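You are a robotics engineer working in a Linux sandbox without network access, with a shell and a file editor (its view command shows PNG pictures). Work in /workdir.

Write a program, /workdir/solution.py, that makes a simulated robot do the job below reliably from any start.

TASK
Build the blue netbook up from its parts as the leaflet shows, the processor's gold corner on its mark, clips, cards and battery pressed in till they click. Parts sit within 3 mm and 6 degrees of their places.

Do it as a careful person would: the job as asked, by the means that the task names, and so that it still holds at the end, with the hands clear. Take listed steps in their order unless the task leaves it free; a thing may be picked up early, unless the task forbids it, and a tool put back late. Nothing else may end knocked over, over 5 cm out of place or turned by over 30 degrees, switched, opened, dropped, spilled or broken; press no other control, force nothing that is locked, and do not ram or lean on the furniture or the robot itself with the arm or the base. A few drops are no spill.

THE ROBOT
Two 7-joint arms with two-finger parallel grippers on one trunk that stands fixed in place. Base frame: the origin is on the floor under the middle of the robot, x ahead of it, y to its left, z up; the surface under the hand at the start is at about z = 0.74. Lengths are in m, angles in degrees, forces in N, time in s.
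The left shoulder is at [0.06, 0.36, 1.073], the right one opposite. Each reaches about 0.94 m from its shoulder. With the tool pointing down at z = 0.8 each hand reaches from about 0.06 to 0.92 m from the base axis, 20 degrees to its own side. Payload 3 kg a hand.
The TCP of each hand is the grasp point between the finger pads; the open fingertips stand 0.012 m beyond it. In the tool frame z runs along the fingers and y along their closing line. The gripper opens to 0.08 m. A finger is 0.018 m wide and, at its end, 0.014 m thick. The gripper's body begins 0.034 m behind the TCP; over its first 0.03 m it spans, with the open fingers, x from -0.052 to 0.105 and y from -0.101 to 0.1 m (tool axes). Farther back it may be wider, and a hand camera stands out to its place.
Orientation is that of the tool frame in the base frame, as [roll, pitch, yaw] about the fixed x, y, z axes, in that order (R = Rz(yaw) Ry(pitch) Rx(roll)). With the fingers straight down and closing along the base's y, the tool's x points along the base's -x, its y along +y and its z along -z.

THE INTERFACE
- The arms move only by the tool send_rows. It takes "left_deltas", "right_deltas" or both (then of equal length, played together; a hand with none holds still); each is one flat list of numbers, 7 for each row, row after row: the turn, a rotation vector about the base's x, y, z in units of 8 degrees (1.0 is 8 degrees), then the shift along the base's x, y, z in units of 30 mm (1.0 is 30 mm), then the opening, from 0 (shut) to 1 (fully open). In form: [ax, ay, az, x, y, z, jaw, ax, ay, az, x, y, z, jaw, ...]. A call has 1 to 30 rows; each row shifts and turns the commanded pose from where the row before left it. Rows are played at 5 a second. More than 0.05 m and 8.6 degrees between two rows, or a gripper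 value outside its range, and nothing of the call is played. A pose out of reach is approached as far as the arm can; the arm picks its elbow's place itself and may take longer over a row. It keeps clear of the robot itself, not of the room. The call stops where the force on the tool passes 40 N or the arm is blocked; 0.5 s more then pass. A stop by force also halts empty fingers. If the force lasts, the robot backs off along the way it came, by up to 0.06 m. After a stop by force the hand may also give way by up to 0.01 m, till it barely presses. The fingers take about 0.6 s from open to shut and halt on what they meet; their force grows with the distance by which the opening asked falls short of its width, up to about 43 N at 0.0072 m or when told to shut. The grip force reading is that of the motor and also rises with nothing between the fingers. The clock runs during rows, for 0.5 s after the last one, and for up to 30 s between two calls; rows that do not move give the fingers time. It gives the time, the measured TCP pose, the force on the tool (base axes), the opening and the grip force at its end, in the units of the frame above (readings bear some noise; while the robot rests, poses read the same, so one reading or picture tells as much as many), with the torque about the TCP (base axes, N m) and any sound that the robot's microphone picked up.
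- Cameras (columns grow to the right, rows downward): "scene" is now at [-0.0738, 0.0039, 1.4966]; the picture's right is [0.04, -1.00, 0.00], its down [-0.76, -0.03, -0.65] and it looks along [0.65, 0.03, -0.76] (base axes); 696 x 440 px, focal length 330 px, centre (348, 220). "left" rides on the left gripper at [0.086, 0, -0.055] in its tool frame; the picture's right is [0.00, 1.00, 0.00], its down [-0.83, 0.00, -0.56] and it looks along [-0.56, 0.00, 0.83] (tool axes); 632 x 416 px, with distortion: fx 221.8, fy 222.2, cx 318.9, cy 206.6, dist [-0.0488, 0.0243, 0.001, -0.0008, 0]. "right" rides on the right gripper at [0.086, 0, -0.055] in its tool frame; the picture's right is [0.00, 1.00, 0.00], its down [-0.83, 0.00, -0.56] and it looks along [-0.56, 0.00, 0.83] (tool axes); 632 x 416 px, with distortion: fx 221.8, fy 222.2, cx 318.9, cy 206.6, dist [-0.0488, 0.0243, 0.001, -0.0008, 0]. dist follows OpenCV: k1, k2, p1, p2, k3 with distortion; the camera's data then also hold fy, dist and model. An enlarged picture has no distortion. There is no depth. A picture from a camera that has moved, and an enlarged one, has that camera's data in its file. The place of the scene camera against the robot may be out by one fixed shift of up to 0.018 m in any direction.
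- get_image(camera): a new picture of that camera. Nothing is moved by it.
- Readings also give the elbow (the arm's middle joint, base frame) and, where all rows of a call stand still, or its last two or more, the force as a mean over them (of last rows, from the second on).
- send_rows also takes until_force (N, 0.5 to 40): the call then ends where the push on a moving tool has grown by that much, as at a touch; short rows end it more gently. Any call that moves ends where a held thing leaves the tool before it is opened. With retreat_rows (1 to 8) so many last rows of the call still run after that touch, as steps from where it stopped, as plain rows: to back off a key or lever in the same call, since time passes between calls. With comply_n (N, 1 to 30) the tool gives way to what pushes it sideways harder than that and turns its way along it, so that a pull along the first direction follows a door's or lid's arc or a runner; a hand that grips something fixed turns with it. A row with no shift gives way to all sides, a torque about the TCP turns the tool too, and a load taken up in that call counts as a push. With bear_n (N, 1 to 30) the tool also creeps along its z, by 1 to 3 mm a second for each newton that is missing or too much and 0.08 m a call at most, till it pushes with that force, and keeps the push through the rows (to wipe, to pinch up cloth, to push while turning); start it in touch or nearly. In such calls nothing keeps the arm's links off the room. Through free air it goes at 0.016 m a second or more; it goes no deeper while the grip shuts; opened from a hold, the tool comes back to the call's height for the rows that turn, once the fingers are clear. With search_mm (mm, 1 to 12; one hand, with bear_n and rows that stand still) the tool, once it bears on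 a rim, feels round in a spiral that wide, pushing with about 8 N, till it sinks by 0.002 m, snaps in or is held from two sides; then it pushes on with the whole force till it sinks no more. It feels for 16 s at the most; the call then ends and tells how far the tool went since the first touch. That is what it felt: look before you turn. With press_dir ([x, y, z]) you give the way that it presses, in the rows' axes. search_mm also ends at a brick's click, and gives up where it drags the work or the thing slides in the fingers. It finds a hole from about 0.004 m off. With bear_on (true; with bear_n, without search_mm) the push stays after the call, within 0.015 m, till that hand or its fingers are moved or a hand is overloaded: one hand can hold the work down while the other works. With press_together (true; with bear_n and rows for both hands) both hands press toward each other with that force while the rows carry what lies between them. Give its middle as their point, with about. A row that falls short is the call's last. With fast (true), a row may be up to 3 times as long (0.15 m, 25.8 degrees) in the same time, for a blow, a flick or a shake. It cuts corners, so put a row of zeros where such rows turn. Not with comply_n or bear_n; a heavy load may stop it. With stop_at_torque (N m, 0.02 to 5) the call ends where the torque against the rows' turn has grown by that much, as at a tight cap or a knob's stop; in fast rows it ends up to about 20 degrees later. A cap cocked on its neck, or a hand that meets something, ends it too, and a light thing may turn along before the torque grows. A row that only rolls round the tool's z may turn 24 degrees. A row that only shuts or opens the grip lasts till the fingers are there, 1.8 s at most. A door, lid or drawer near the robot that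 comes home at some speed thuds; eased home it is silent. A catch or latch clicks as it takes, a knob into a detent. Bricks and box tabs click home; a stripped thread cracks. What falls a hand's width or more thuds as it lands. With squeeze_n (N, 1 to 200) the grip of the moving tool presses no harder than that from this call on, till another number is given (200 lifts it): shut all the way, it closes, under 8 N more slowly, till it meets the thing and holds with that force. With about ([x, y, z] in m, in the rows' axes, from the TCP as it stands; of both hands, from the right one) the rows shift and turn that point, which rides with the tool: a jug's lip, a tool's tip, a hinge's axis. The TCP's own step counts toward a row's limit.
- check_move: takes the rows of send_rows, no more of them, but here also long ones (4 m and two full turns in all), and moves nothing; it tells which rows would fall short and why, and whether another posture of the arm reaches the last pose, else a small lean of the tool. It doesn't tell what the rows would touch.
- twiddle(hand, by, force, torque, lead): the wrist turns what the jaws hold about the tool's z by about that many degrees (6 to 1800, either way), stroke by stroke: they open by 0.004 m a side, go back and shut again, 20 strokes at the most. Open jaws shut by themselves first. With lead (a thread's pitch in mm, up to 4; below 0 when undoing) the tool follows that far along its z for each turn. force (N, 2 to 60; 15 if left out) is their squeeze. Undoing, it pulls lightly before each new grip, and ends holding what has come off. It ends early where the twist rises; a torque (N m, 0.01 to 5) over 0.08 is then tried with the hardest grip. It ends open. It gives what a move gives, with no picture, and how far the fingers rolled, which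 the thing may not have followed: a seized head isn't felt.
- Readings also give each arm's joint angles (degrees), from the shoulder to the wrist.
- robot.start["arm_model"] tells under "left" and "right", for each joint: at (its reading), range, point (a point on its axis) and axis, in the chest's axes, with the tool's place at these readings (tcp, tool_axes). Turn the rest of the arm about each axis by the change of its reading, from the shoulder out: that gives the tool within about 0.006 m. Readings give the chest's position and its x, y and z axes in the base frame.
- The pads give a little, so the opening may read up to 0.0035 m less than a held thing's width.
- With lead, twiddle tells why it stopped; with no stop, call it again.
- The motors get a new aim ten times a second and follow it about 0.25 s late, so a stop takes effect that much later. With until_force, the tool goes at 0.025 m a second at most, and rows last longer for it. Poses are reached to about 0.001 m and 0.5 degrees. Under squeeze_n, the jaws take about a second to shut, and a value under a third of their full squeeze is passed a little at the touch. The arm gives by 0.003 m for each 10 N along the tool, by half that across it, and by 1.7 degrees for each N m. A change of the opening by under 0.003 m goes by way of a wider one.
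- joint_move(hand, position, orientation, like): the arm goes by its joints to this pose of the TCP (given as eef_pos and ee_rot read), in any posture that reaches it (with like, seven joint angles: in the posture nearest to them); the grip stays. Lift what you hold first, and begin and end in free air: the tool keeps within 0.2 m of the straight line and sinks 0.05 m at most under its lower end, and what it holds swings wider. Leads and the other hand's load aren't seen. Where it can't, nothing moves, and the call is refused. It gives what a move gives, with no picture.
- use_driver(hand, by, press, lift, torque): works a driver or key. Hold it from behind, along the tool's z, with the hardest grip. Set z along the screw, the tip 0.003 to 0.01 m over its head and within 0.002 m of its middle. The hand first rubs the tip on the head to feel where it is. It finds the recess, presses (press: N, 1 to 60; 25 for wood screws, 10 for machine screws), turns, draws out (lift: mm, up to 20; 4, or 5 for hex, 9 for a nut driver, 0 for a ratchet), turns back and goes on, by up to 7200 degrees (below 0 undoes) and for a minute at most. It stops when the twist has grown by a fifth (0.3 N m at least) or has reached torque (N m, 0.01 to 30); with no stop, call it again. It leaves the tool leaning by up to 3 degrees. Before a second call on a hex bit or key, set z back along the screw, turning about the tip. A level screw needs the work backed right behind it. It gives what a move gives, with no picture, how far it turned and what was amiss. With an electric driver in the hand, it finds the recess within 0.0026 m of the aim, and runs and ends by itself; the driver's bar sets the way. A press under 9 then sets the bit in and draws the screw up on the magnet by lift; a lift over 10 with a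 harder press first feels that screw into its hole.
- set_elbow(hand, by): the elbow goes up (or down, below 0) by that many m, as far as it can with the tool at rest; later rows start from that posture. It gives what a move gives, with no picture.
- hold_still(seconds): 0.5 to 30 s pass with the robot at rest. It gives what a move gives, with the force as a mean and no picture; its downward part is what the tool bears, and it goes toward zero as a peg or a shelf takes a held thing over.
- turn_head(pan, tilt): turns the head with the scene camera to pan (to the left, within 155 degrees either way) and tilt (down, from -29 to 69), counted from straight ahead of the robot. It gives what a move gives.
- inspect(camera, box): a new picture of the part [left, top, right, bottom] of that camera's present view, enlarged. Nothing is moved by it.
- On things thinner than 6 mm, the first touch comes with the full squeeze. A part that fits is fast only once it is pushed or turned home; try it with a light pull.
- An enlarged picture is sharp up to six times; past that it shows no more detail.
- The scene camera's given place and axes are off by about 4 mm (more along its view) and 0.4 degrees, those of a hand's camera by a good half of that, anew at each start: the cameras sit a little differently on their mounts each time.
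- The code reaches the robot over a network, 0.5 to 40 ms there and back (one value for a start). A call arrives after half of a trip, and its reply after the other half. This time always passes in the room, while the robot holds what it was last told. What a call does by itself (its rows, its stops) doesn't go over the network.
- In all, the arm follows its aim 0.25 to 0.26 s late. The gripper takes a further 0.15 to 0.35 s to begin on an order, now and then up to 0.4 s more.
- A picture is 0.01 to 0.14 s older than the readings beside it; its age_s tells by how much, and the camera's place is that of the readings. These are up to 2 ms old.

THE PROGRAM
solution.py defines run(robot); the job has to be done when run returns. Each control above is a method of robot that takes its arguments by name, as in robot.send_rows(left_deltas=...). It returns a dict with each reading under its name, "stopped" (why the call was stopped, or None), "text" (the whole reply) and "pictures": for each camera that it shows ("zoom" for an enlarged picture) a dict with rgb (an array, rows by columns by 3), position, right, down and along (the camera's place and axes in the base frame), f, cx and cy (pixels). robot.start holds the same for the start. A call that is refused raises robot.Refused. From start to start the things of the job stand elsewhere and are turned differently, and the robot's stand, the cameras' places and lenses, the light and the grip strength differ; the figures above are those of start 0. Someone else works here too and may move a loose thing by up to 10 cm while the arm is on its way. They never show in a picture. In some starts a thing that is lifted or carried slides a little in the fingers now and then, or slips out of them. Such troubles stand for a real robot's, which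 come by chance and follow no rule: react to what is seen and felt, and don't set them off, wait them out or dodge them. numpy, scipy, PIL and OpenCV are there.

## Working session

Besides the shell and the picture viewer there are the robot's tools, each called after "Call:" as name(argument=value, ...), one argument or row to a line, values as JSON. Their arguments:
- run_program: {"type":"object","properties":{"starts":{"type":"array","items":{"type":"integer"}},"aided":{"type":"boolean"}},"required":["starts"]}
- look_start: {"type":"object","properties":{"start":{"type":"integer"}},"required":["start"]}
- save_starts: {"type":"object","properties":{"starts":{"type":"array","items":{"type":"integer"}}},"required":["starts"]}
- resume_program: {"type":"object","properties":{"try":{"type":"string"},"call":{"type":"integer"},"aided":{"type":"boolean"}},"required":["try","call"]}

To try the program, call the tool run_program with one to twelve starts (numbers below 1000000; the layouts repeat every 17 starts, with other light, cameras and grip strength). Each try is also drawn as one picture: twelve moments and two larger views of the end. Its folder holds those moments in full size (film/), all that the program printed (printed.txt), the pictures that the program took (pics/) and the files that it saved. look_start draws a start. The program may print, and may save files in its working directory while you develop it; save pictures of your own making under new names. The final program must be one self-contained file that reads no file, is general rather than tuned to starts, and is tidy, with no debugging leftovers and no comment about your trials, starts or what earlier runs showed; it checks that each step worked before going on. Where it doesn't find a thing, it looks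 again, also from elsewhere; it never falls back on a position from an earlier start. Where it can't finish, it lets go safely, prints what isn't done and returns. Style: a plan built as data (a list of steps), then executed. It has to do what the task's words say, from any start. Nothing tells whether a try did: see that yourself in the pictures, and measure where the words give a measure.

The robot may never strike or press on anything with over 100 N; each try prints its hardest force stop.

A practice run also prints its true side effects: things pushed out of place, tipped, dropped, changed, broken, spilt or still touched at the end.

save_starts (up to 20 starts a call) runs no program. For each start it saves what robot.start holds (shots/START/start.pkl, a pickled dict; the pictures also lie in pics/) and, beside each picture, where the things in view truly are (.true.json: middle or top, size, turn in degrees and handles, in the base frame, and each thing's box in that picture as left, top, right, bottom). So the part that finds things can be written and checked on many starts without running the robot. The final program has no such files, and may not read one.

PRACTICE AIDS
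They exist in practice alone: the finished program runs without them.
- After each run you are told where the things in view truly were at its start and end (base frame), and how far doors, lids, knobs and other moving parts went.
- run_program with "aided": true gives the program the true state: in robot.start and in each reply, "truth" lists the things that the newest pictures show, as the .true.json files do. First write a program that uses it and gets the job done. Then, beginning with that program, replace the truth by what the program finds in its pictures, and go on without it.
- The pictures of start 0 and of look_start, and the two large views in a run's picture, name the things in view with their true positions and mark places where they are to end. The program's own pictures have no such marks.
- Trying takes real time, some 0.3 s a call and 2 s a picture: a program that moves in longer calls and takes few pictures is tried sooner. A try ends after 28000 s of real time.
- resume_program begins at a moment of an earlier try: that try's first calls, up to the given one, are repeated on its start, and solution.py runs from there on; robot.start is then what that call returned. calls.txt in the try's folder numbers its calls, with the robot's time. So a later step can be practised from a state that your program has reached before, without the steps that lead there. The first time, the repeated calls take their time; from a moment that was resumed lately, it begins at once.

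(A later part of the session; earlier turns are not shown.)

```bash
cd /workdir; cat src/b_vision.py
```

```text
# ---------------------------------------------------------------- seeing

class View:
    """An undistorted picture with its camera, and the robot's own bodies that may show in it."""

    def __init__(self, picture, given, mount, gain, robot):
        self.given, self.pose, self.robot = given, given @ mount, robot
        self.focal, self.centre = picture['f'], np.array([picture['cx'], picture['cy']]) - 0.5
        self.rgb = (picture['rgb'] * gain).astype(np.float32)

    def project(self, points, pose=None):
        local = apply(inv(self.pose if pose is None else pose), points)
        return self.centre + self.focal * local[..., :2] / np.maximum(local[..., 2:], 1)

    def rays(self, pixels):
        return np.c_[(pixels - self.centre) / self.focal, np.ones(len(pixels))] @ self.pose[:3, :3].T

    def holds(self, pixels, margin=0):
        return ((pixels >= margin) & (pixels <= np.array(self.rgb.shape[1::-1]) - 1 - margin)).all(-1)

    def pixel_size(self, point):
        return apply(inv(self.pose), point)[2] / self.focal

    def sample(self, pixels, blur=0.0):
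        image = cv2.GaussianBlur(self.rgb, (0, 0), blur) if blur > 0.3 else self.rgb
        return cv2.remap(image, pixels.astype(np.float32), None, cv2.INTER_LINEAR, borderMode=cv2.BORDER_REPLICATE)


class Edges:
    """The edges of a posed shape that a view should show, and the colour step expected at each."""

    def __init__(self, shape, pose, view, others):
        bodies, eye = [(shape, pose), *others, *view.robot], view.pose[:3, 3]
        world = apply(pose, shape.points)
        keep = np.flatnonzero(view.holds(view.project(world), 4))
        rays = world[keep] - eye
        keep = keep[(1 - cast(bodies, eye, rays)[0]) * norm(rays, axis=1) < 0.4]
        pixels = view.project(world[keep])
        along = view.project(apply(pose, shape.points[keep] + 0.1 * shape.tangents[keep])) - pixels
        normals = along[:, ::-1] * [1, -1] / (norm(along, axis=1, keepdims=True) + 1e-9)
        before, after = (cast(bodies, eye, view.rays(pixels + s * 1.2 * normals))[1] for s in (-1, 1))
        contrast = norm(after - before, axis=1)
        clear = contrast > 45
        self.view, self.points, self.normals = view, shape.points[keep][clear], normals[clear]
        self.before, self.after, self.contrast = before[clear], after[clear], contrast[clear]
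        self.steps = (self.after - self.before) / self.contrast[:, None]
        self.found = self.weights = None

    def across(self, pose, camera=None):
        """Each edge point's place in the picture, measured across its edge."""
        return (self.view.project(apply(pose, self.points), camera) * self.normals).sum(1)

    def profiles(self, pose, reach):
        """The strength of the expected colour step, and its merit, every half pixel across each edge."""
        offsets = np.arange(-2 * reach - 8, 2 * reach + 9) / 2
        pixels = self.view.project(apply(pose, self.points))
        strips = self.view.sample(pixels[:, None] + offsets[:, None] * self.normals[:, None], 0.6)
        rise = gaussian_filter1d(np.einsum('nkc,nc->nk', strips, self.steps), 1.5, axis=1, order=1)
        strength = (9 * rise / self.contrast[:, None])[:, 8:-8]
        unlike = ((strips[:, 4:-12] - self.before[:, None]) ** 2 + (strips[:, 12:-4] - self.after[:, None]) ** 2)
        return strength, np.clip(strength, 0, 0.6) * (0.15 + 0.85 / (1 + unlike.sum(-1) / 70 ** 2))

    def measure(self, pose, reach):
        """Find each edge in the picture, up to reach pixels from where the pose puts it."""
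        strength, merit = self.profiles(pose, reach)
        offsets = np.arange(1 - 2 * reach, 2 * reach) / 2
        left, middle, right = strength[:, :-2], strength[:, 1:-1], strength[:, 2:]
        merit = merit[:, 1:-1] * (middle > left) * (middle >= right) * np.exp(-(offsets / reach) ** 2)
        best = np.arange(len(merit)), merit.argmax(1)
        shift = (right - left)[best] / np.maximum(4 * (2 * middle - left - right)[best], 1e-6)
        self.found = self.across(pose) + offsets[best[1]] + np.clip(shift, -0.5, 0.5)
        self.weights = np.clip((middle[best] - 0.1) / 0.3, 0, 1) * (merit[best] > 0)

    def misses(self, pose, camera=None):
        return self.across(pose, camera) - self.found


def search(edges, posed):
    """The change of pose, in units of its spread, under which most edges fall on their colour steps."""
    rates = np.vstack([np.array([e.across(posed(d)) - e.across(posed(-d)) for d in np.eye(6) / 2]).T for e in edges])
    reach = int(np.clip(3 * norm(rates, axis=1).max(), 3, 80))
    merit = np.vstack([e.profiles(posed(np.zeros(6)), reach)[1] for e in edges])
    some = slice(None, None, len(rates) // 300 + 1)
    random, best = np.random.default_rng(0), np.zeros((1, 6))
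    for width in (1.2, 0.6, 0.3, 0.15, 0.07):
        table = gaussian_filter1d(merit[some], max(1, reach * width / 16), axis=1)
        trials = np.repeat(best, 3000 // len(best), 0) + width * random.standard_normal((3000, 6))
        columns = np.clip(np.rint(2 * (rates[some] @ trials.T + reach)), 0, 4 * reach).astype(int)
        score = np.take_along_axis(table, columns, 1).mean(0) * (1 - 0.004 * (trials ** 2).sum(1))
        best = trials[np.argsort(-score)[:30]]
    return best[0]


def fit(shape, pose, views, spread, others=(), pivot=None):
    """Fit a shape's edges to pictures. spread: how far it may be shifted along and turned about a pivot's axes.

    Returns the pose and the share of the visible edges that the pictures bear out.
    """
    pivot = pose @ at(*shape.middle) if pivot is None else pivot
    pixel, local = min(view.pixel_size(pivot[:3, 3]) for view in views), inv(pivot) @ pose

    def posed(change):
        return pivot @ twist(change * spread) @ local

    def residuals(change):
        misses = np.concatenate([e.misses(posed(change)) for e in edges])
        robust = np.sign(misses) * np.sqrt(weights * np.log1p((misses / 0.7) ** 2))
        return np.r_[robust * np.sqrt(15 / (weights.sum() + 15)) / (0.4 + 0.1 / pixel), change]

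    change = np.zeros(6)
    for reach in (None, 4, 3, 2):
        if reach in (None, 4):
            edges = [Edges(shape, posed(change), view, others) for view in views]
            edges = [e for e in edges if len(e.points) > 8]
        if not edges:
            return pose, 0.0
        if reach is None:
            change = search(edges, posed)
            continue
        for e in edges:
            e.measure(posed(change), reach)
        weights = np.concatenate([e.weights for e in edges])
        change = least_squares(residuals, change, method='lm', max_nfev=60).x
    agreeing = weights * (np.abs(np.concatenate([e.misses(posed(change)) for e in edges])) < 1 + 0.25 / pixel)
    return posed(change), agreeing.sum() / max(len(agreeing), 30)


def tones(rgb):
    """Lightness and two colour differences."""
    mix = np.float32([[0.33, 0.34, 0.33], [0.9, -0.9, 0], [0.45, 0.45, -0.9]])
    return rgb.astype(np.float32) @ mix.T


def candidates(shape, views, rest, centre, half, scale, yaws, count):
    """The poses, lying flat at height rest, where the shape's top looks most like the pictures."""
    level = rest + shape.high[2] * 0.7
    size = int(shape.radius / scale) + 4
    xs, ys = (np.arange(-h - size * scale, h + size * scale, scale) + c for c, h in zip(centre, half))
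    plane = np.stack([*np.meshgrid(xs, ys), np.full((len(ys), len(xs)), level)], -1)
    top, best_margin = np.tile(np.float32(GROUND), plane.shape[:2] + (1,)), np.zeros(plane.shape[:2])
    for view in views:
        pixels = view.project(plane)
        margin = np.minimum(pixels, np.array(view.rgb.shape[1::-1]) - 1 - pixels).min(-1)
        better = margin > best_margin
        if better.any():
            top[better] = view.sample(pixels, 0.4 * scale / view.pixel_size(plane[better].mean(0)))[better]
            best_margin[better] = margin[better]
    top = tones(top - GROUND)
    energy = (top ** 2).sum(-1)

    fine = (np.arange(3 * (2 * size + 1)) - 3 * size - 1) * scale / 3
    grid = np.stack(np.meshgrid(fine, fine, [0]), -1).reshape(-1, 3) + shape.middle
    depth, colour = shape.cast(np.array([0, 0, 1e4]), grid - [0, 0, 1e4])
    drawn = np.c_[tones(np.nan_to_num(colour - GROUND)), np.isfinite(depth)]
    drawn = np.float32(drawn).reshape(len(fine), len(fine), 4)
    best, best_yaw = -1.0, 0.0
    for yaw in yaws:
        spin = cv2.getRotationMatrix2D((3 * size + 1,) * 2, -yaw, 1)
        small = cv2.resize(cv2.warpAffine(drawn, spin, drawn.shape[:2]), (2 * size + 1,) * 2,
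                           interpolation=cv2.INTER_AREA)
        mask = np.maximum(small[..., 3], 0.6 * cv2.dilate(small[..., 3], np.ones((5, 5))))
        pattern = cv2.GaussianBlur(small[..., :3], (0, 0), 0.5)
        pattern[..., 0] -= 0.7 * (pattern[..., 0] * mask).sum() / mask.sum()
        light = cv2.matchTemplate(top[..., 0], mask, cv2.TM_CCORR) / mask.sum() * 0.7
        shared = cv2.matchTemplate(top, pattern * mask[..., None], cv2.TM_CCORR)
        shared -= light * (pattern[..., 0] * mask).sum()
        seen = cv2.matchTemplate(energy, mask, cv2.TM_CCORR) - light ** 2 * mask.sum() * (2 / 0.7 - 1)
        score = 2 * shared / (seen + (pattern ** 2 * mask[..., None]).sum())
        best, best_yaw = np.maximum(score, best), np.where(score > best, yaw, best_yaw)
    found = []
    for _ in range(count):
        row, column = np.unravel_index(best.argmax(), best.shape)
        pose = at(xs[column + size], ys[row + size], rest, best_yaw[row, column]) @ at(*-shape.middle[:2])
        found.append((pose, best[row, column]))
        cv2.circle(best, (int(column), int(row)), int(min(shape.high[:2] - shape.low[:2]) * 0.8 / scale), -1, -1)
    return found


def calibrate(views, chassis):
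    """How a hand camera truly sits on its mount, from several pictures of the chassis.

    Returns the mount's correction, the chassis' pose and the typical miss in pixels.
    """
    shape, p = SHAPES['chassis'], np.zeros(9)

    def misses(p):
        pose = chassis @ at(p[6], p[7], 0, p[8])
        return np.concatenate([e.weights * e.misses(pose, e.view.given @ twist(p)) for e in edges])

    for spread in ((5, 5, 3, 0.2, 0.2, 1), (1.5, 1.5, 1, 0.1, 0.1, 0.4)):
        edges = []
        for view in views:
            pose, share = fit(shape, chassis @ at(p[6], p[7], 0, p[8]), [view], spread)
            if share > 0.5:
                edges.append(Edges(shape, pose, view, ()))
                edges[-1].measure(pose, 2)
                edges[-1].weights *= np.abs(edges[-1].misses(pose)) < 1
        if len(edges) < 3:
            return np.eye(4), chassis, np.inf
        p = least_squares(lambda p: np.r_[misses(p) * 0.1, p[:3] / 3, p[3:6] / 0.2], p, method='lm').x
        for view in views:
            view.pose = view.given @ twist(p)
    return twist(p), chassis @ at(p[6], p[7], 0, p[8]), np.sqrt(np.mean(misses(p) ** 2))


def relief(first, second):
    """The points that stand out from the table, from two pictures taken side by side at one height."""
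    eye, base = first.pose[:3, 3], second.pose[:3, 3] - first.pose[:3, 3]
    frame, scale = at(eye[0] + 250, eye[1], TABLE, np.degrees(np.arctan2(base[1], base[0]))), 1.5
    steps = np.arange(-650, 650, scale)
    plane = apply(frame, np.stack([*np.meshgrid(steps, steps), np.zeros((len(steps),) * 2)], -1))
    pixels = [view.project(plane) for view in (first, second)]
    grey = [np.uint8(np.clip(view.sample(p).mean(-1) * 0.8, 0, 255)) for view, p in zip((first, second), pixels)]
    matcher = cv2.StereoSGBM_create(-8, 80, 7, 300, 2500, 1, 31, 15, 200, 1)
    shift = matcher.compute(*grey) / 16
    columns, rows = np.meshgrid(*[np.arange(len(steps), dtype=np.float32)] * 2)
    a = np.float32(grey[0])
    b = cv2.remap(np.float32(grey[1]), columns - np.float32(shift), rows, cv2.INTER_LINEAR)
    a, b = (cv2.Sobel(cv2.GaussianBlur(image, (0, 0), 1), -1, 1, 0) / 8 for image in (a, b))
    aa, bb, ab = (cv2.blur(product, (7, 7)) for product in (a * a, b * b, a * b))
    sure = (shift > -8) & (np.abs(a) > 2.5) & (2 * ab > 0.9 * (aa + bb))
    sure &= first.holds(pixels[0], 8) & (pixels[0][..., 1] < 255) & second.holds(pixels[1], 8)
    rise = shift[sure] * scale / (norm(base) + shift[sure] * scale)
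    return plane[sure] + (eye - plane[sure]) * rise[:, None]


def clutter(views):
    """The places on the table that none of the pictures shows bare."""
    grid = np.stack(np.meshgrid(np.arange(300, 1000, 6), np.arange(-560, 560, 6), [TABLE]), -1)[:, :, 0]
    bare = np.zeros(grid.shape[:2], bool)
    for view in views:
        pixels = view.project(grid)
        tone = tones(view.sample(pixels, 2) - GROUND)
        bare |= view.holds(pixels) & (np.abs(tone[..., 0] + 10) < 35) & (norm(tone[..., 1:], axis=-1) < 11)
    return grid[~bare]
```

```bash
cd /workdir; cat src/c_arm.py src/d_plan.py
```

```text
# ---------------------------------------------------------------- the arms

FINGERTIPS = rigid([0, 0, 12.3], np.diag([-1.0, 1, -1]))
HAND_BODY = ((-36, 36, 107, 42), (0, 60, 50, 42), (-111, 0, 20, 48), (-95, 95, 95, 105))


class Setback(Exception):
    """Something went otherwise than planned."""


def finger_boxes(opening):
    return (-9.7, 9.7, opening / 2 + 14.5, 0), (-12, 12, opening / 2 + 28, 24)


def intrusion(hand, boxes, points):
    """How far the points, or the table, stand up into a hand's boxes (x from, x to, half y, underside)."""
    x, y, z = apply(inv(hand), points).T
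    lowest = apply(hand, [(a, b, low) for *ends, half, low in boxes for a in ends for b in (-half, half)])[:, 2].min()
    return max(TABLE - lowest, *(z[(x > x0) & (x < x1) & (np.abs(y) < half)].max(initial=-np.inf) - low
                                 for x0, x1, half, low in boxes))


class Arm:
    """One arm. Its pose is that of the fingertips: z up along the fingers, y along their closing line."""

    def __init__(self, robot, side):
        self.robot, self.side, self.sign = robot, side, 1 if side == 'left' else -1
        self.shoulder = np.array([60, 360 * self.sign, 1073])
        self.load, self.held, self.girth, self.clicks = None, None, 0, 0
        self.read(robot.start)
        self.lens = robot.start['pictures'][side]
        u, _, v = np.linalg.svd(np.stack([self.lens[axis] for axis in ('right', 'down', 'along')], 1))
        self.camera = inv(self.pose) @ rigid(np.array(self.lens['position']) * 1000, u @ v)
        self.mount, self.gain, self.opening, self.parked = np.eye(4), np.ones(3), 0, False

    def read(self, reply):
        rotation = Rotation.from_euler('xyz', reply[self.side + '_ee_rot'], degrees=True).as_matrix()
        self.pose = rigid(np.array(reply[self.side + '_eef_pos']) * 1000, rotation) @ FINGERTIPS
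        self.width = reply[self.side + '_width'] * 1000
        self.force = np.array(reply[self.side + '_contact_force'])
        self.elbow = np.array(reply[self.side + '_elbow']) * 1000
        self.clicks += 'snap' in (reply.get('heard') or '')
        if self.load:
            self.load.pose = self.pose @ self.held
            if self.width < self.girth - 4:
                fallen, self.load = self.load, None
                fallen.pose = at(*fallen.pose[:2, 3], TABLE, yaw_of(fallen.pose))
                raise Setback(f'the {fallen.name} slipped out of the fingers')

    def azimuth(self, point):
        return np.degrees(np.arctan2(point[1] - self.shoulder[1], point[0] - self.shoulder[0]))

    def roll(self, pose):
        """How far the wrist's last joint is from the middle of its range."""
        return wrap(yaw_of(pose) - self.azimuth(pose[:3, 3]) + 45 * self.sign)

    def strain(self, pose):
        """0 for a pose that is easily reached, more near the arm's limits, infinite beyond them."""
        reach = (self.shoulder - pose[:3, 3]) @ pose[:3, :3] - [0, 0, 219]
        stretch, roll = np.hypot(norm(reach[:2]) - 88, reach[2]), abs(self.roll(pose))
        if stretch > 710 or roll > 152:
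            return np.inf
        return max(0, stretch - 670) / 20 + max(0, roll - 130) / 20

    def line(self, start, goal, step=45):
        """Poses from start to goal, a row apart, that turn the way the wrist can."""
        yaws = [self.roll(p) + self.azimuth(p[:3, 3]) - 45 * self.sign for p in (start, goal)]
        a, b = (np.r_[p[:3, 3], turn_of(p[:3, :3] @ turn([0, 0, -yaw])), yaw] for p, yaw in zip((start, goal), yaws))
        count = int(np.ceil(max(norm((b - a)[:3]) / step, norm((b - a)[3:]) / 7.5, 1) - 1e-6))
        return [rigid(p[:3], turn(p[3:6]) @ turn([0, 0, p[6]])) for p in np.linspace(a, b, count + 1)[1:]]

    def send(self, path, **options):
        """Play a path from where the hand stands. Returns whether it was stopped on the way."""
        tools = [pose @ inv(FINGERTIPS) for pose in (self.pose, *path)]
        rows = [[*turn_of(b[:3, :3] @ a[:3, :3].T) / 8, *(b - a)[:3, 3] / 30, min(self.opening / 80, 1)]
                for a, b in zip(tools, tools[1:])]
        for first in range(0, len(rows), 30):
            deltas = np.round(rows[first:first + 30], 6).ravel().tolist()
            reply = self.robot.send_rows(**{self.side + '_deltas': deltas}, **options)
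            self.read(reply)
            if reply['stopped']:
                return True
        return False

    def move(self, goal, step=45, **options):
        return self.send(self.line(self.pose, goal, step), **options)

    def misses(self, goal):
        miss = inv(goal) @ self.pose
        return norm(miss[:3, 3]) > 8 or norm(turn_of(miss[:3, :3])) > 3

    def square(self):
        """Bring the elbow back over the arm if it has swung out, since the joints' ranges run out there."""
        if abs((self.elbow - self.shoulder) @ turn([0, 0, self.azimuth(self.pose[:3, 3])])[:, 1]) > 110:
            self.read(self.robot.set_elbow(hand=self.side, by=0.2))

    def swing(self, goal):
        """Go through free air by the joints, and end with the elbow over the arm."""
        tool = goal @ inv(FINGERTIPS)
        like = [-self.sign * self.azimuth(goal[:3, 3]), 0, 0, 140, 0, 50, self.sign * self.roll(goal) - 45]
        self.read(self.robot.joint_move(
            hand=self.side, position=(tool[:3, 3] / 1000).tolist(), like=[float(angle) for angle in like],
            orientation=Rotation.from_matrix(tool[:3, :3]).as_euler('xyz', degrees=True).tolist()))

    def lift(self, height, step=5):
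        self.move(raised(self.pose, height), step)

    def lower(self, depth, force=3):
        """Go slowly straight down, till a touch at the farthest. Returns whether there was one."""
        return self.move(raised(self.pose, -max(1, round(depth))), 1, until_force=force)

    def settle(self, goal):
        """Correct the pose, in the whole millimetres and half degrees that the arm takes."""
        for _ in range(3):
            shift, spin = (goal - self.pose)[:3, 3], turn_of(goal[:3, :3] @ self.pose[:3, :3].T)
            shift, spin = np.rint(shift) * (np.abs(shift) > 0.55), np.rint(2 * spin) / 2 * (np.abs(spin) > 0.3)
            if not (shift[:2].any() or spin.any()):
                break
            self.move(rigid(self.pose[:3, 3] + shift, turn(spin) @ self.pose[:3, :3]), 5)
        if norm((goal - self.pose)[:3, 3]) > 2.5:
            raise Setback("the hand doesn't get there")

    def jaws(self, opening, **options):
        self.opening = opening
        self.send([self.pose], **options)

    def release(self, opening=None):
        """Open just enough to leave what is held, and draw back."""
        self.load = None
        self.jaws(opening or self.width + 3.6)
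        self.send(self.line(self.pose, raised(self.pose, 9), 3) + [raised(self.pose, 20), raised(self.pose, 35)])

    def picture(self, points=None, box=(0, 0, 632, 416)):
        """A view from the hand's camera, enlarged so that it just holds the points, or else to a box."""
        if points is not None:
            size = np.array(self.lens['rgb'].shape[1::-1])
            local = apply(inv(self.pose @ self.camera @ self.mount), points)
            pixels = self.lens['f'] * local[:, :2] / np.maximum(local[:, 2:], 10) + [self.lens['cx'], self.lens['cy']]
            low, high = np.clip(pixels.min(0) - 8, 0, size), np.clip(pixels.max(0) + 8, 0, size)
            half = size / 2 * max(0.2, ((high - low) / size).max())
            middle = np.clip((low + high) / 2, half, size - half)
            box = np.r_[middle - half, middle + half]
        zoom = self.robot.inspect(camera=self.side, box=[int(v) for v in np.rint(box)])['pictures']['zoom']
        fingers = [(FINGER, self.pose @ at(yaw=yaw) @ at(y=self.width / 2)) for yaw in (0, 180)]
        return View(zoom, self.pose @ self.camera, self.mount, self.gain, fingers)

    def stance(self, eye, yaw, pitch=0):
        """The hand's pose that puts its camera at eye."""
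        return rigid(eye, turn([0, 0, yaw]) @ turn([0, pitch, 0])) @ at(*-self.camera[:3, 3])

    def facing(self, point, distance, yaw, slant, pitch=0):
        """The hand's pose from which the camera sees a point at that slant from the vertical."""
        yaw += self.azimuth(point)
        return self.stance(point + turn([0, 0, yaw]) @ turn([0, -slant, 0]) @ [0, 0, distance], yaw, pitch)


# ---------------------------------------------------------------- the job

@dataclass(frozen=True)
class Kind:
    """What is known of a sort of part.

    grips: where the fingertips go (x, y, z), the yaw of their closing line from the part's y, and the width there.
    top: where to press on it. rest: how high it is laid out.
    twins: in how many turns it looks much the same. turns: in how many it fits.
    """
    grips: tuple = ()
    top: tuple = ()
    rest: float = 0
    twins: int = 2
    turns: int = 1


ROUND = 24
KINDS = {
    'chassis': Kind(),
    'main board': Kind(((0, 0, 7.4, 90, 55.6), (0, 0, -1, 0, 56)), (0, 0, 5.4), rest=11),
    'processor': Kind(((0, 0, 1.2, 0, 30), (0, 0, 1.2, 90, 30)), (0, 0, 3.4), rest=11, twins=4),
    'fan': Kind(((0, 2, 4, 90, 52), (0, -4.2, 5, 90, 52), (0, 0, 4, 0, 50)), (0, 0, 10), twins=8),
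    'heat sink': Kind(((0, 68, 1.8, 90, 9), (0, 50, 1.8, 90, 9), (0, 32, 1.8, 90, 9)), (0, 6, 5), rest=6, twins=1),
    'clip': Kind(((0, 0, 1, 0, 12),), (0, 0, 5.6), twins=1, turns=ROUND),
    'memory module': Kind(((0, 0, 0.3, 0, 30), (0, 0, 0.3, 90, 68)), (0, 0, 3.6), rest=11),
    'wireless card': Kind(((0, 0, 0.3, 0, 22), (0, 0, 0.3, 90, 30)), (0, 0, 3.6), rest=11),
    'storage card': Kind(((0, 0, 0.3, 0, 22), (0, 0, 0.3, 90, 42)), (0, 0, 3.6), rest=11),
    'clock cell': Kind(((0, 0, 0.8, 0, 20),), (0, 0, 3.6), rest=11, twins=1, turns=ROUND),
    'USB board': Kind(((-3.5, 0, 3.7, 90, 15.2), (-2, 0, 0.3, 0, 26)), (-2, 0, 6.9), rest=11),
    'speaker': Kind(((0, 0, 4.5, 0, 22), (0, 0, 5, 90, 30)), (0, 0, 10), twins=1, turns=2),
    'battery': Kind(((0, 0, 5, 0, 42), (-25, 0, 5, 0, 42)), (0, 0, 10.4)),
}


@dataclass(frozen=True)
class Step:
    """One part to put in. seat: its place in its base. rim: how far over that its pins or guides begin."""
    part: str
    base: str
    seat: tuple
    rim: float
    click: bool = False


PLAN = [
    Step('main board', 'chassis', (0, -10, 11.6), 6.4),
    Step('processor', 'main board', (0, 0, 3.6), 1.8),
    Step('fan', 'chassis', (-40, 46.9, 10), 7.8),
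    Step('fan', 'chassis', (40, 46.9, 10), 7.8),
    Step('heat sink', 'main board', (0, 0, 7.1), 6.1),
    Step('clip', 'main board', (-26, 0, 8.7), 4.5, click=True),
    Step('clip', 'main board', (26, 0, 8.7), 4.5, click=True),
    Step('memory module', 'main board', (-70, 6, 4), 2.6, click=True),
    Step('memory module', 'main board', (70, 6, 4), 2.6, click=True),
    Step('wireless card', 'chassis', (101, 35, 20), 2.6, click=True),
    Step('storage card', 'chassis', (101, 66, 20), 2.6, click=True),
    Step('clock cell', 'chassis', (-102, 34, 18), 2.2),
    Step('USB board', 'chassis', (-103, 64, 17), 6.2),
    Step('speaker', 'chassis', (-105, -66, 10), 7.8),
    Step('speaker', 'chassis', (105, -66, 10), 7.8),
    Step('battery', 'chassis', (0, -64, 10), 4.5, click=True),
]
```

```bash
cd /workdir; cat src/e_bench.py
```

```text
# ---------------------------------------------------------------- the bench

FIXED = 0.02
STANDPOINTS = ((0, 0), (40, 110), (-30, -120), (-70, 30))


@dataclass(eq=False)
class Thing:
    """A part or the chassis. failed: how often each grip on it has come to nothing."""
    name: str
    pose: np.ndarray
    built_in: bool = False
    failed: Counter = field(default_factory=Counter)

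    @property
    def shape(self):
        return SHAPES[self.name]

    @property
    def middle(self):
        return apply(self.pose, self.shape.middle)

    def corners(self, margin=0):
        low, high = self.shape.low - [margin, margin, 0], self.shape.high + [margin, margin, 0]
        return apply(self.pose, list(product(*zip(low, high))))

    def near(self, point, margin):
        """The corners of as much of it as lies near a point."""
        local, centre = apply(inv(self.pose), self.corners(margin)), apply(inv(self.pose), point)
        return apply(self.pose, np.clip(local, centre - 75, centre + 75))

    def covers(self, points, margin=0):
        local = apply(inv(self.pose), points)[..., :2]
        return ((local > self.shape.low[:2] - margin) & (local < self.shape.high[:2] + margin)).all(-1)


def doubt(name, shift, rise, tilt, yaw):
    """The spread of a part's pose; a round part's yaw is of no account."""
    return np.array([shift, shift, rise, tilt, tilt, FIXED if KINDS[name].turns == ROUND else yaw])


def recognise(name, shape, pose, views, spread, others=()):
    """Fit a part in each of the turns in which it looks much the same, and keep the best."""
    about, twins = at(*shape.middle), KINDS[name].twins
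    fits = [fit(shape, pose @ about @ at(yaw=360 * k / twins) @ inv(about), views, spread, others)
            for k in range(twins)]
    return max(fits, key=lambda found: found[1])


def detect(name, shape, views, centre, half, count, astray=False):
    """The likeliest places of a sort of part, as (merit, thing), the best first. Astray, it may lie on anything."""
    kind, scale = KINDS[name], float(np.clip(shape.radius / 18, 1.5, 5))
    yaws = [0] if kind.turns == ROUND else np.arange(0, 360 / kind.turns, 12 if shape.radius < 50 else 5)
    spread = doubt(name, scale + 1, 1, FIXED, 5 if shape.radius < 50 else 2.5)
    if name in ('main board', 'heat sink'):
        spread[2:5] = 4, 4, 2
    if astray:
        spread = doubt(name, scale + 2, 7, min(12, 500 / shape.radius), spread[5])
    found = []
    for rest in (0, 11, 22) if astray else (kind.rest,):
        for pose, score in candidates(shape, views, TABLE + rest, centre, half, scale, yaws, count):
            middle = apply(pose, shape.middle)
            showing = [view for view in views if view.holds(view.project(middle))]
            showing.sort(key=lambda view: view.pixel_size(middle) + 0.003 * norm(view.project(middle) - [316, 207]))
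            if showing:
                pose, share = recognise(name, shape, pose, showing[:2], spread)
                if share > 0.4:
                    found.append((score + share, Thing(name, pose)))
    return sorted(found, key=lambda item: -item[0])


class Bench:
    """What lies on the table, and how to get about over it and look at it."""

    def __init__(self, robot):
        self.arms = [Arm(robot, 'left'), Arm(robot, 'right')]
        self.active, self.chassis, self.things, self.mistaken = self.arms[0], None, [], []
        self.cloud, self.marks, self.standpoints = np.zeros((0, 3)), np.zeros((0, 3)), cycle(STANDPOINTS)

    def bodies(self, but=None):
        return [(thing.shape, thing.pose) for thing in self.things if thing is not but]

    def obstacles(self, but=None, over=0):
        points = [apply(pose, shape.points) for shape, pose in self.bodies(but)]
        return np.vstack([self.cloud[self.cloud[:, 2] > TABLE + over], *points])

    def park(self, arm):
        if not arm.parked:
            if arm.pose[2, 3] < 920 or arm.pose[0, 3] > 620:
                self.cross(arm, at(520, 260 * arm.sign, 930))
            arm.swing(at(330, 500 * arm.sign, 990))
            arm.parked = True

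    def travel(self, arm, goal):
        """Bring a hand to a pose, with the other arm out of its way."""
        self.park(self.arms[arm is self.arms[0]])
        if arm.parked:
            arm.swing(at(520, 260 * arm.sign, 930))
        self.active, arm.parked = arm, False
        self.cross(arm, goal)

    def cross(self, arm, goal):
        """Go up, across and down to a pose, by the lowest way that is clear."""
        boxes, level = [*HAND_BODY, (-15, 15, max(arm.opening, arm.width) / 2 + 25, -15)], TABLE + 45
        if arm.load:
            low, high = (f(apply(inv(arm.pose), arm.load.corners(8)), 0) for f in (np.min, np.max))
            boxes.append((low[0], high[0], max(-low[1], high[1]), low[2] - 10))
            level += max(0, arm.pose[2, 3] - arm.load.corners()[:, 2].min())
        points, best = self.obstacles(arm.load)[::3], (np.inf, None, None)
        for lift in range(0, 200, 25):
            ends = [raised(pose, max(0, level + lift - pose[2, 3])) for pose in (arm.pose, goal)]
            for stops in (ends, [ends[0], at(-100) @ ends[0], at(-100) @ ends[1], ends[1]]):
                path = [pose for a, b in zip(stops, stops[1:]) for pose in arm.line(a, b, 30 if arm.load else 45)]
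                if stops is ends or all(np.isfinite(arm.strain(pose)) for pose in stops[1:-1]):
                    worst = max(0, *(intrusion(pose, boxes, points) for pose in path))
                    if worst + lift / 20 < best[0]:
                        best = worst + lift / 20, ends[0], path
            if best[0] <= (lift + 25) / 20:
                break
        _, above, path = best
        legs = [arm.line(arm.pose, above, 25)] if above[2, 3] > arm.pose[2, 3] + 2 else []
        legs += [path] + ([arm.line(path[-1], goal, 20)] if path[-1][2, 3] > goal[2, 3] + 2 else [])
        for leg in legs:
            if arm.send(leg):
                raise Setback('the hand was stopped on its way')
            arm.square()
            if arm.misses(leg[-1]) and (arm.move(leg[-1]) or arm.misses(leg[-1])):
                raise Setback("the hand doesn't get there")

    def arm_for(self, thing):
        """The arm to look at a thing with."""
        busy = self.active.load or thing.middle[1] * self.active.sign > -100
        return self.active if busy else self.arms[self.active is self.arms[0]]

    def standpoints_round(self, arm, point, distance, slant):
        """Two poses from which the camera sees a point from either side."""
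        points, poses = self.obstacles(arm.load), []
        here = arm.roll(arm.pose) - 45 * arm.sign
        for centre in (np.clip(here, -60, 60), 0, 60, -60, 120, -120):
            for yaw, lean, pitch in ((55, slant, 0), (35, 35, 0), (35, 35, -20), (22, 45, -30)):
                poses = [arm.facing(point, distance, centre + side * yaw, lean, pitch) for side in (-1, 1)]
                if all(np.isfinite(arm.strain(p)) and intrusion(p, HAND_BODY, points) < -10 for p in poses):
                    return sorted(poses, key=lambda pose: abs(arm.roll(pose) - arm.roll(arm.pose)))
        raise Setback('there is no good view of the part')

    def overlook(self, arm, shift):
        """Pictures of one side of the table: pairs of whole ones, and enlarged ones."""
        pairs, details = [], []
        arm.opening = 0
        for x, pitch in ((450, 14), (640, 3)):
            self.travel(arm, arm.stance((x + shift[0], (230 + shift[1]) * arm.sign, 1100), 0, pitch))
            first = arm.picture()
            details += [arm.picture(box=(left, 40, left + 320, 250)) for left in (20, 296)]
            arm.move(at(35, -35 * arm.sign) @ arm.pose)
            pairs.append((first, arm.picture()))
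        return pairs, details

    def tune(self, arm, pairs, details):
        """Take the table's colour for the camera's white balance, and the chassis for how it is mounted."""
        grid = np.stack(np.meshgrid(np.arange(330, 800, 10), np.arange(-400, 400, 10), [TABLE]), -1)[:, :, 0]
        pixels = pairs[0][0].project(grid)
        balance = GROUND / np.median(pairs[0][0].sample(pixels)[pairs[0][0].holds(pixels)], 0)
        arm.gain, views = arm.gain * balance, [*details, *pairs[0], *pairs[1]]
        for view in views:
            view.rgb *= balance
        found = detect('chassis', SHAPES['chassis'], details, (600, 0), (260, 300), 4)
        if not found:
            raise Setback("the chassis isn't seen")
        chassis, shots = found[0][1], [pair[0] for pair in pairs]
        for yaw, distance, slant, pitch in ((60, 240, 22, 0), (-30, 260, 25, 20), (-120, 240, 22, 0), (0, 150, 38, 0)):
            self.travel(arm, arm.facing(chassis.middle, distance, yaw * arm.sign, slant, pitch))
            shots.append(arm.picture(chassis.corners(5)))
        arm.mount, chassis.pose, miss = calibrate(shots, raised(chassis.pose, TABLE - chassis.pose[2, 3]))
        note('tuned', arm.side, miss, six(arm.mount), six(chassis.pose))
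        if miss > 1:
            raise Setback("the camera couldn't be set against the chassis")
        for view in views:
            view.pose = view.given @ arm.mount
        return Thing('chassis', chassis.pose, built_in=True)

    def survey(self):
        """Find all the loose parts, and what else stands on the table; each time from other standpoints."""
        if self.chassis:
            self.find_chassis()
        pairs, views, shift, chassis = [], [], next(self.standpoints), self.chassis
        for arm in self.arms:
            wide, details = self.overlook(arm, shift)
            chassis = self.chassis or self.tune(arm, wide, details)
            pairs, views = pairs + wide, views + details
        self.chassis, self.things = chassis, [thing for thing in self.things if thing.built_in] or [chassis]
        wanted = Counter(step.part for step in PLAN) - Counter(thing.name for thing in self.things)
        found = [(merit - 0.4 * self.among(thing, self.mistaken), thing) for name in wanted
                 for merit, thing in detect(name, SHAPES[name], views, (640, 0), (330, 540), wanted[name] + 3)]
        for merit, thing in sorted(found, key=lambda item: -item[0]):
            if wanted[thing.name] and not self.among(thing, self.things):
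                wanted[thing.name] -= 1
                self.things.append(thing)
                note('  seen', thing.name, merit, six(thing.pose).round())
        cloud = np.vstack([relief(*pair) for pair in pairs])
        cloud = cloud[cloud[:, 2] > TABLE + 18]
        for thing in self.things:
            cloud = cloud[~thing.covers(cloud, 10) | (cloud[:, 2] > TABLE + 60)]
        cells, counts = np.unique(np.rint(cloud / 5), axis=0, return_counts=True)
        self.cloud, self.marks = cells[counts > 2] * 5, clutter([view for pair in pairs for view in pair])

    @staticmethod
    def among(thing, others):
        """Whether a find is one of those things over again."""
        return any(norm((thing.middle - other.middle)[:2]) < (12 if other.name == thing.name else 8)
                   and (other.name == thing.name or not other.built_in) for other in others)

    def seek(self, thing, shape):
        """Look round the place where a thing was. Returns its pose, or None."""
        arm, views, centre = self.arm_for(thing), [], thing.middle
        for pose in self.standpoints_round(arm, centre, 270 + shape.radius / 2, 16):
            self.travel(arm, pose)
            views.append(arm.picture(centre + np.array(list(product((-1, 1), (-1, 1), [0]))) * (110 + shape.radius)))
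        others = [other for other in self.things if other is not thing]
        for merit, found in detect(thing.name, shape, views, centre[:2], (135, 135), 3, thing is not self.chassis):
            note('  seek', thing.name, merit, six(found.pose).round())
            if not self.among(found, others):
                return found.pose
        return None

    def shift_chassis(self, pose):
        shift = pose @ inv(self.chassis.pose)
        for thing in self.things:
            if thing.built_in:
                thing.pose = shift @ thing.pose

    def find_chassis(self):
        """Find the chassis anew, with what is in it by now."""
        inside = [(inv(self.chassis.pose) @ thing.pose, thing.shape) for thing in self.things if thing.built_in]
        pose = self.seek(self.chassis, Shape([(apply(place, top), apply(place, bottom), colour)
                                              for place, shape in inside for top, bottom, colour in shape.solids]))
        if pose is None:
            raise Setback("the chassis isn't seen")
        self.shift_chassis(at(*pose[:2, 3], TABLE, yaw_of(pose)))

    def follow(self, base, views):
        """Bring the place of the chassis up to date, and then that of a base in it. Returns whether it is seen."""
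        before = base.pose
        pose, share = fit(self.chassis.shape, self.chassis.pose, views, doubt('chassis', 2.5, FIXED, FIXED, 0.8),
                          self.bodies(self.chassis))
        if share > 0.45:
            self.shift_chassis(pose)
            if base is not self.chassis:
                base.pose = fit(base.shape, base.pose, views, doubt(base.name, 0.3, FIXED, FIXED, 0.15),
                                self.bodies(base))[0]
        note('  follow', share, six(inv(before) @ base.pose)[[0, 1, 5]])
        return share > 0.45

    def examine(self, thing, base):
        """Measure a part from two sides, and look round if it isn't where it was. Returns the views."""
        for _ in range(3):
            arm, views, wide = self.arm_for(thing), [], []
            inside = self.chassis.covers(thing.middle)
            for pose in self.standpoints_round(arm, thing.middle, 150 + 0.7 * thing.shape.radius, 26):
                self.travel(arm, pose)
                views.append(arm.picture(thing.corners(15)))
                wide += [arm.picture(self.chassis.corners())] if inside else []
            if inside and not self.follow(base, views + wide):
                before = self.chassis.pose
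                self.find_chassis()
                thing.pose = self.chassis.pose @ inv(before) @ thing.pose
                continue
            spread = doubt(thing.name, 2.5, 2, min(5, 200 / thing.shape.radius), min(4, 200 / thing.shape.radius))
            pose, share = recognise(thing.name, thing.shape, thing.pose, views, spread, self.bodies(thing))
            note(' examine', thing.name, arm.side, share, six(pose) - [0, 0, TABLE, 0, 0, 0], tilt_of(pose))
            if share > 0.55:
                thing.pose = pose
                return views
            pose = self.seek(thing, thing.shape)
            if pose is None:
                break
            thing.pose = pose
        self.things.remove(thing)
        self.mistaken.append(thing)
        raise Setback(f"the {thing.name} isn't where it was")
```

```bash
cd /workdir; cat src/f_ways.py
```

```text
# ---------------------------------------------------------------- choosing a way

@dataclass
class Hold:
    """How an arm takes hold of a part.

    hand: the hand's pose on the part. lift: how much higher than that the fingers have to stay.
    """
    cost: float
    arm: Arm
    grip: tuple
    hand: np.ndarray
    lift: float


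@dataclass
class Move:
    """A part's way to a goal: the holds at its beginning and at its end."""
    pick: Hold
    place: Hold

    @property
    def cost(self):
        return self.pick.cost + self.place.cost


def leaning(pitch):
    """A hand that leans about its closing line, with its lowest edge where its tips would be."""
    if not pitch:
        return np.eye(4)
    return rigid((0, 0, 0.9), turn([0, pitch, 0])) @ at(0.9 / np.sin(np.radians(pitch)) - 9 * np.sign(pitch))


def best_move(picks, places):
    return min((Move(picks[key], places[key]) for key in picks if key in places), key=attrgetter('cost'), default=None)


class Planner(Bench):
    """Finds the holds and ways that the arms can manage among the things on the table."""

    def judge(self, thing, pose):
        """A function that tells, for a hand near that pose, its strain and how far its fingers are in the way."""
        wide, close = (points[norm(points[:, :2] - pose[:2, 3], axis=1) < reach] for points, reach in
                       ((self.obstacles(thing), 230), (self.obstacles(thing, 35), 130)))
        wide = np.unique(np.ceil(wide / [6, 6, 3]) - [0.5, 0.5, 0], axis=0) * [6, 6, 3]

        def rate(arm, hand, opening):
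            strain = arm.strain(hand)
            squeeze = intrusion(hand, HAND_BODY, wide) if np.isfinite(strain) else np.inf
            if squeeze > 4:
                return np.inf, np.inf
            return (strain + max(0, squeeze + 2) + (tilt_of(hand) / 16) ** 2,
                    max(0, intrusion(hand, finger_boxes(opening), close)))

        return rate

    def holds(self, thing, pose, grips, turns, gap, leeway):
        """The holds that can be reached on a part at a pose; of those that differ by a turn of the part, the best."""
        rate, holds = self.judge(thing, pose), {}
        spins = [at(yaw=360 * k / turns) for k in range(turns)]
        for (rank, grip), pitch, flip in product(enumerate(grips), (0, 8, -8, 15, -15, 22, -22, 30, -30, 37, -37),
                                                 (0, 180) if turns == 1 else (0,)):
            hand = at(*grip[:3], grip[3] + flip) @ leaning(pitch)
            for arm, spin in product(self.arms, spins):
                strain, lift = rate(arm, pose @ spin @ hand, grip[4] + gap)
                cost = strain + lift + (rank + abs(pitch) / 20) / 2 + 0.4 * arm.parked
                key = arm, rank, pitch, flip
                if lift <= leeway(grip) and (key not in holds or cost < holds[key].cost):
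                    holds[key] = Hold(cost, arm, grip, spin @ hand, lift)
        return holds

    def picks(self, thing, pose):
        kind = KINDS[thing.name]
        holds = self.holds(thing, pose, kind.grips, kind.turns, 8, lambda grip: max(0.3, kind.top[2] - grip[2] - 2.5))
        for hold in holds.values():
            hold.cost += 2 * thing.failed[hold.grip] + 2 * thing.failed[hold.grip, hold.arm]
        return holds

    def places(self, thing, pose):
        kind = KINDS[thing.name]
        return self.holds(thing, pose, kind.grips, kind.turns, 2.6, lambda grip: 7.5)

    def touch(self, thing, goal):
        """The best way to keep the shut fingertips on a part from where it is to a goal, at its middle if possible."""
        rate, (x, y, _) = self.judge(thing, goal), (thing.shape.high - thing.shape.low) * 0.36
        for offsets in ([(0, 0)], [(x, 0), (-x, 0), (0, y), (0, -y)]):
            holds = []
            for point in (at(*offset) @ at(*KINDS[thing.name].top) for offset in offsets):
                for hold in self.holds(thing, thing.pose @ point, [(0, 0, 0, 0, 0)], ROUND, 0, lambda grip: 1).values():
                    hold.hand = point @ hold.hand
                    hold.cost += sum(rate(hold.arm, goal @ hold.hand, 0))
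                    holds += [hold] if np.isfinite(hold.cost) else []
            if holds:
                return min(holds, key=attrgetter('cost'))
        return None

    def spots(self, thing, near):
        """Poses at which a part could lie on bare table, the nearest to a point first."""
        others = [other for other in self.things if other is not thing]
        points = np.vstack([self.marks, self.obstacles(thing)[::3]])
        shape, taken = thing.shape, []
        for x, y in sorted(product(range(370, 760, 20), range(-400, 401, 20)), key=lambda p: norm(p - near[:2])):
            if any(norm(np.subtract(p, (x, y))) < 50 for p in taken) or any(o.covers((x, y, 0), 20) for o in others):
                continue
            for yaw in [0] if KINDS[thing.name].turns == ROUND else range(0, 360, 30):
                pose = at(x, y, TABLE - shape.low[2], yaw) @ at(*-shape.middle[:2])
                if not Thing(thing.name, pose).covers(points, 24).any():
                    taken.append((x, y))
                    yield pose

    def relay(self, thing, picks, places):
        """A move to a spot on the table from where the part can go on, as (cost of both, move, spot)."""
        best = np.inf, None, None
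        for count, spot in enumerate(islice(self.spots(thing, (thing.middle + self.chassis.middle) / 2), 100)):
            first = best_move(picks, self.places(thing, spot))
            second = first and best_move(self.picks(thing, spot), places)
            if second and first.cost + second.cost < best[0]:
                best = first.cost + second.cost, first, spot
            if best[1] and count > 20:
                break
        return best

    def drag(self, thing):
        """Where to slide a part so that it can be gripped there, as (touch, goal)."""
        points = self.obstacles(thing, 35)
        points = np.vstack([self.marks[:0 if thing.pose[2, 3] > TABLE + 5 else None],
                            points[points[:, 2] > thing.corners()[:, 2].min() + 1]])
        points, options = points[~thing.covers(points, 14)], []
        for heading in range(0, 360, 30):
            way = [at(*turn([0, 0, heading])[:, 0] * distance) @ thing.pose for distance in range(20, 180, 20)]
            way = list(takewhile(lambda pose: not Thing(thing.name, pose).covers(points, 3).any(), way))
            for count, (nearly, goal) in enumerate(zip(way, way[1:])):
                if self.picks(thing, nearly):
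                    cost = min((hold.cost for hold in self.picks(thing, goal).values()), default=np.inf)
                    options.append((cost + count / 2, goal))
                    if cost < 1:
                        break
        for _, goal in sorted(options, key=lambda option: option[0])[:8]:
            hold = self.touch(thing, goal)
            if hold:
                return hold, goal
        self.things.remove(thing)
        raise Setback(f"the {thing.name} can't be got at")
```

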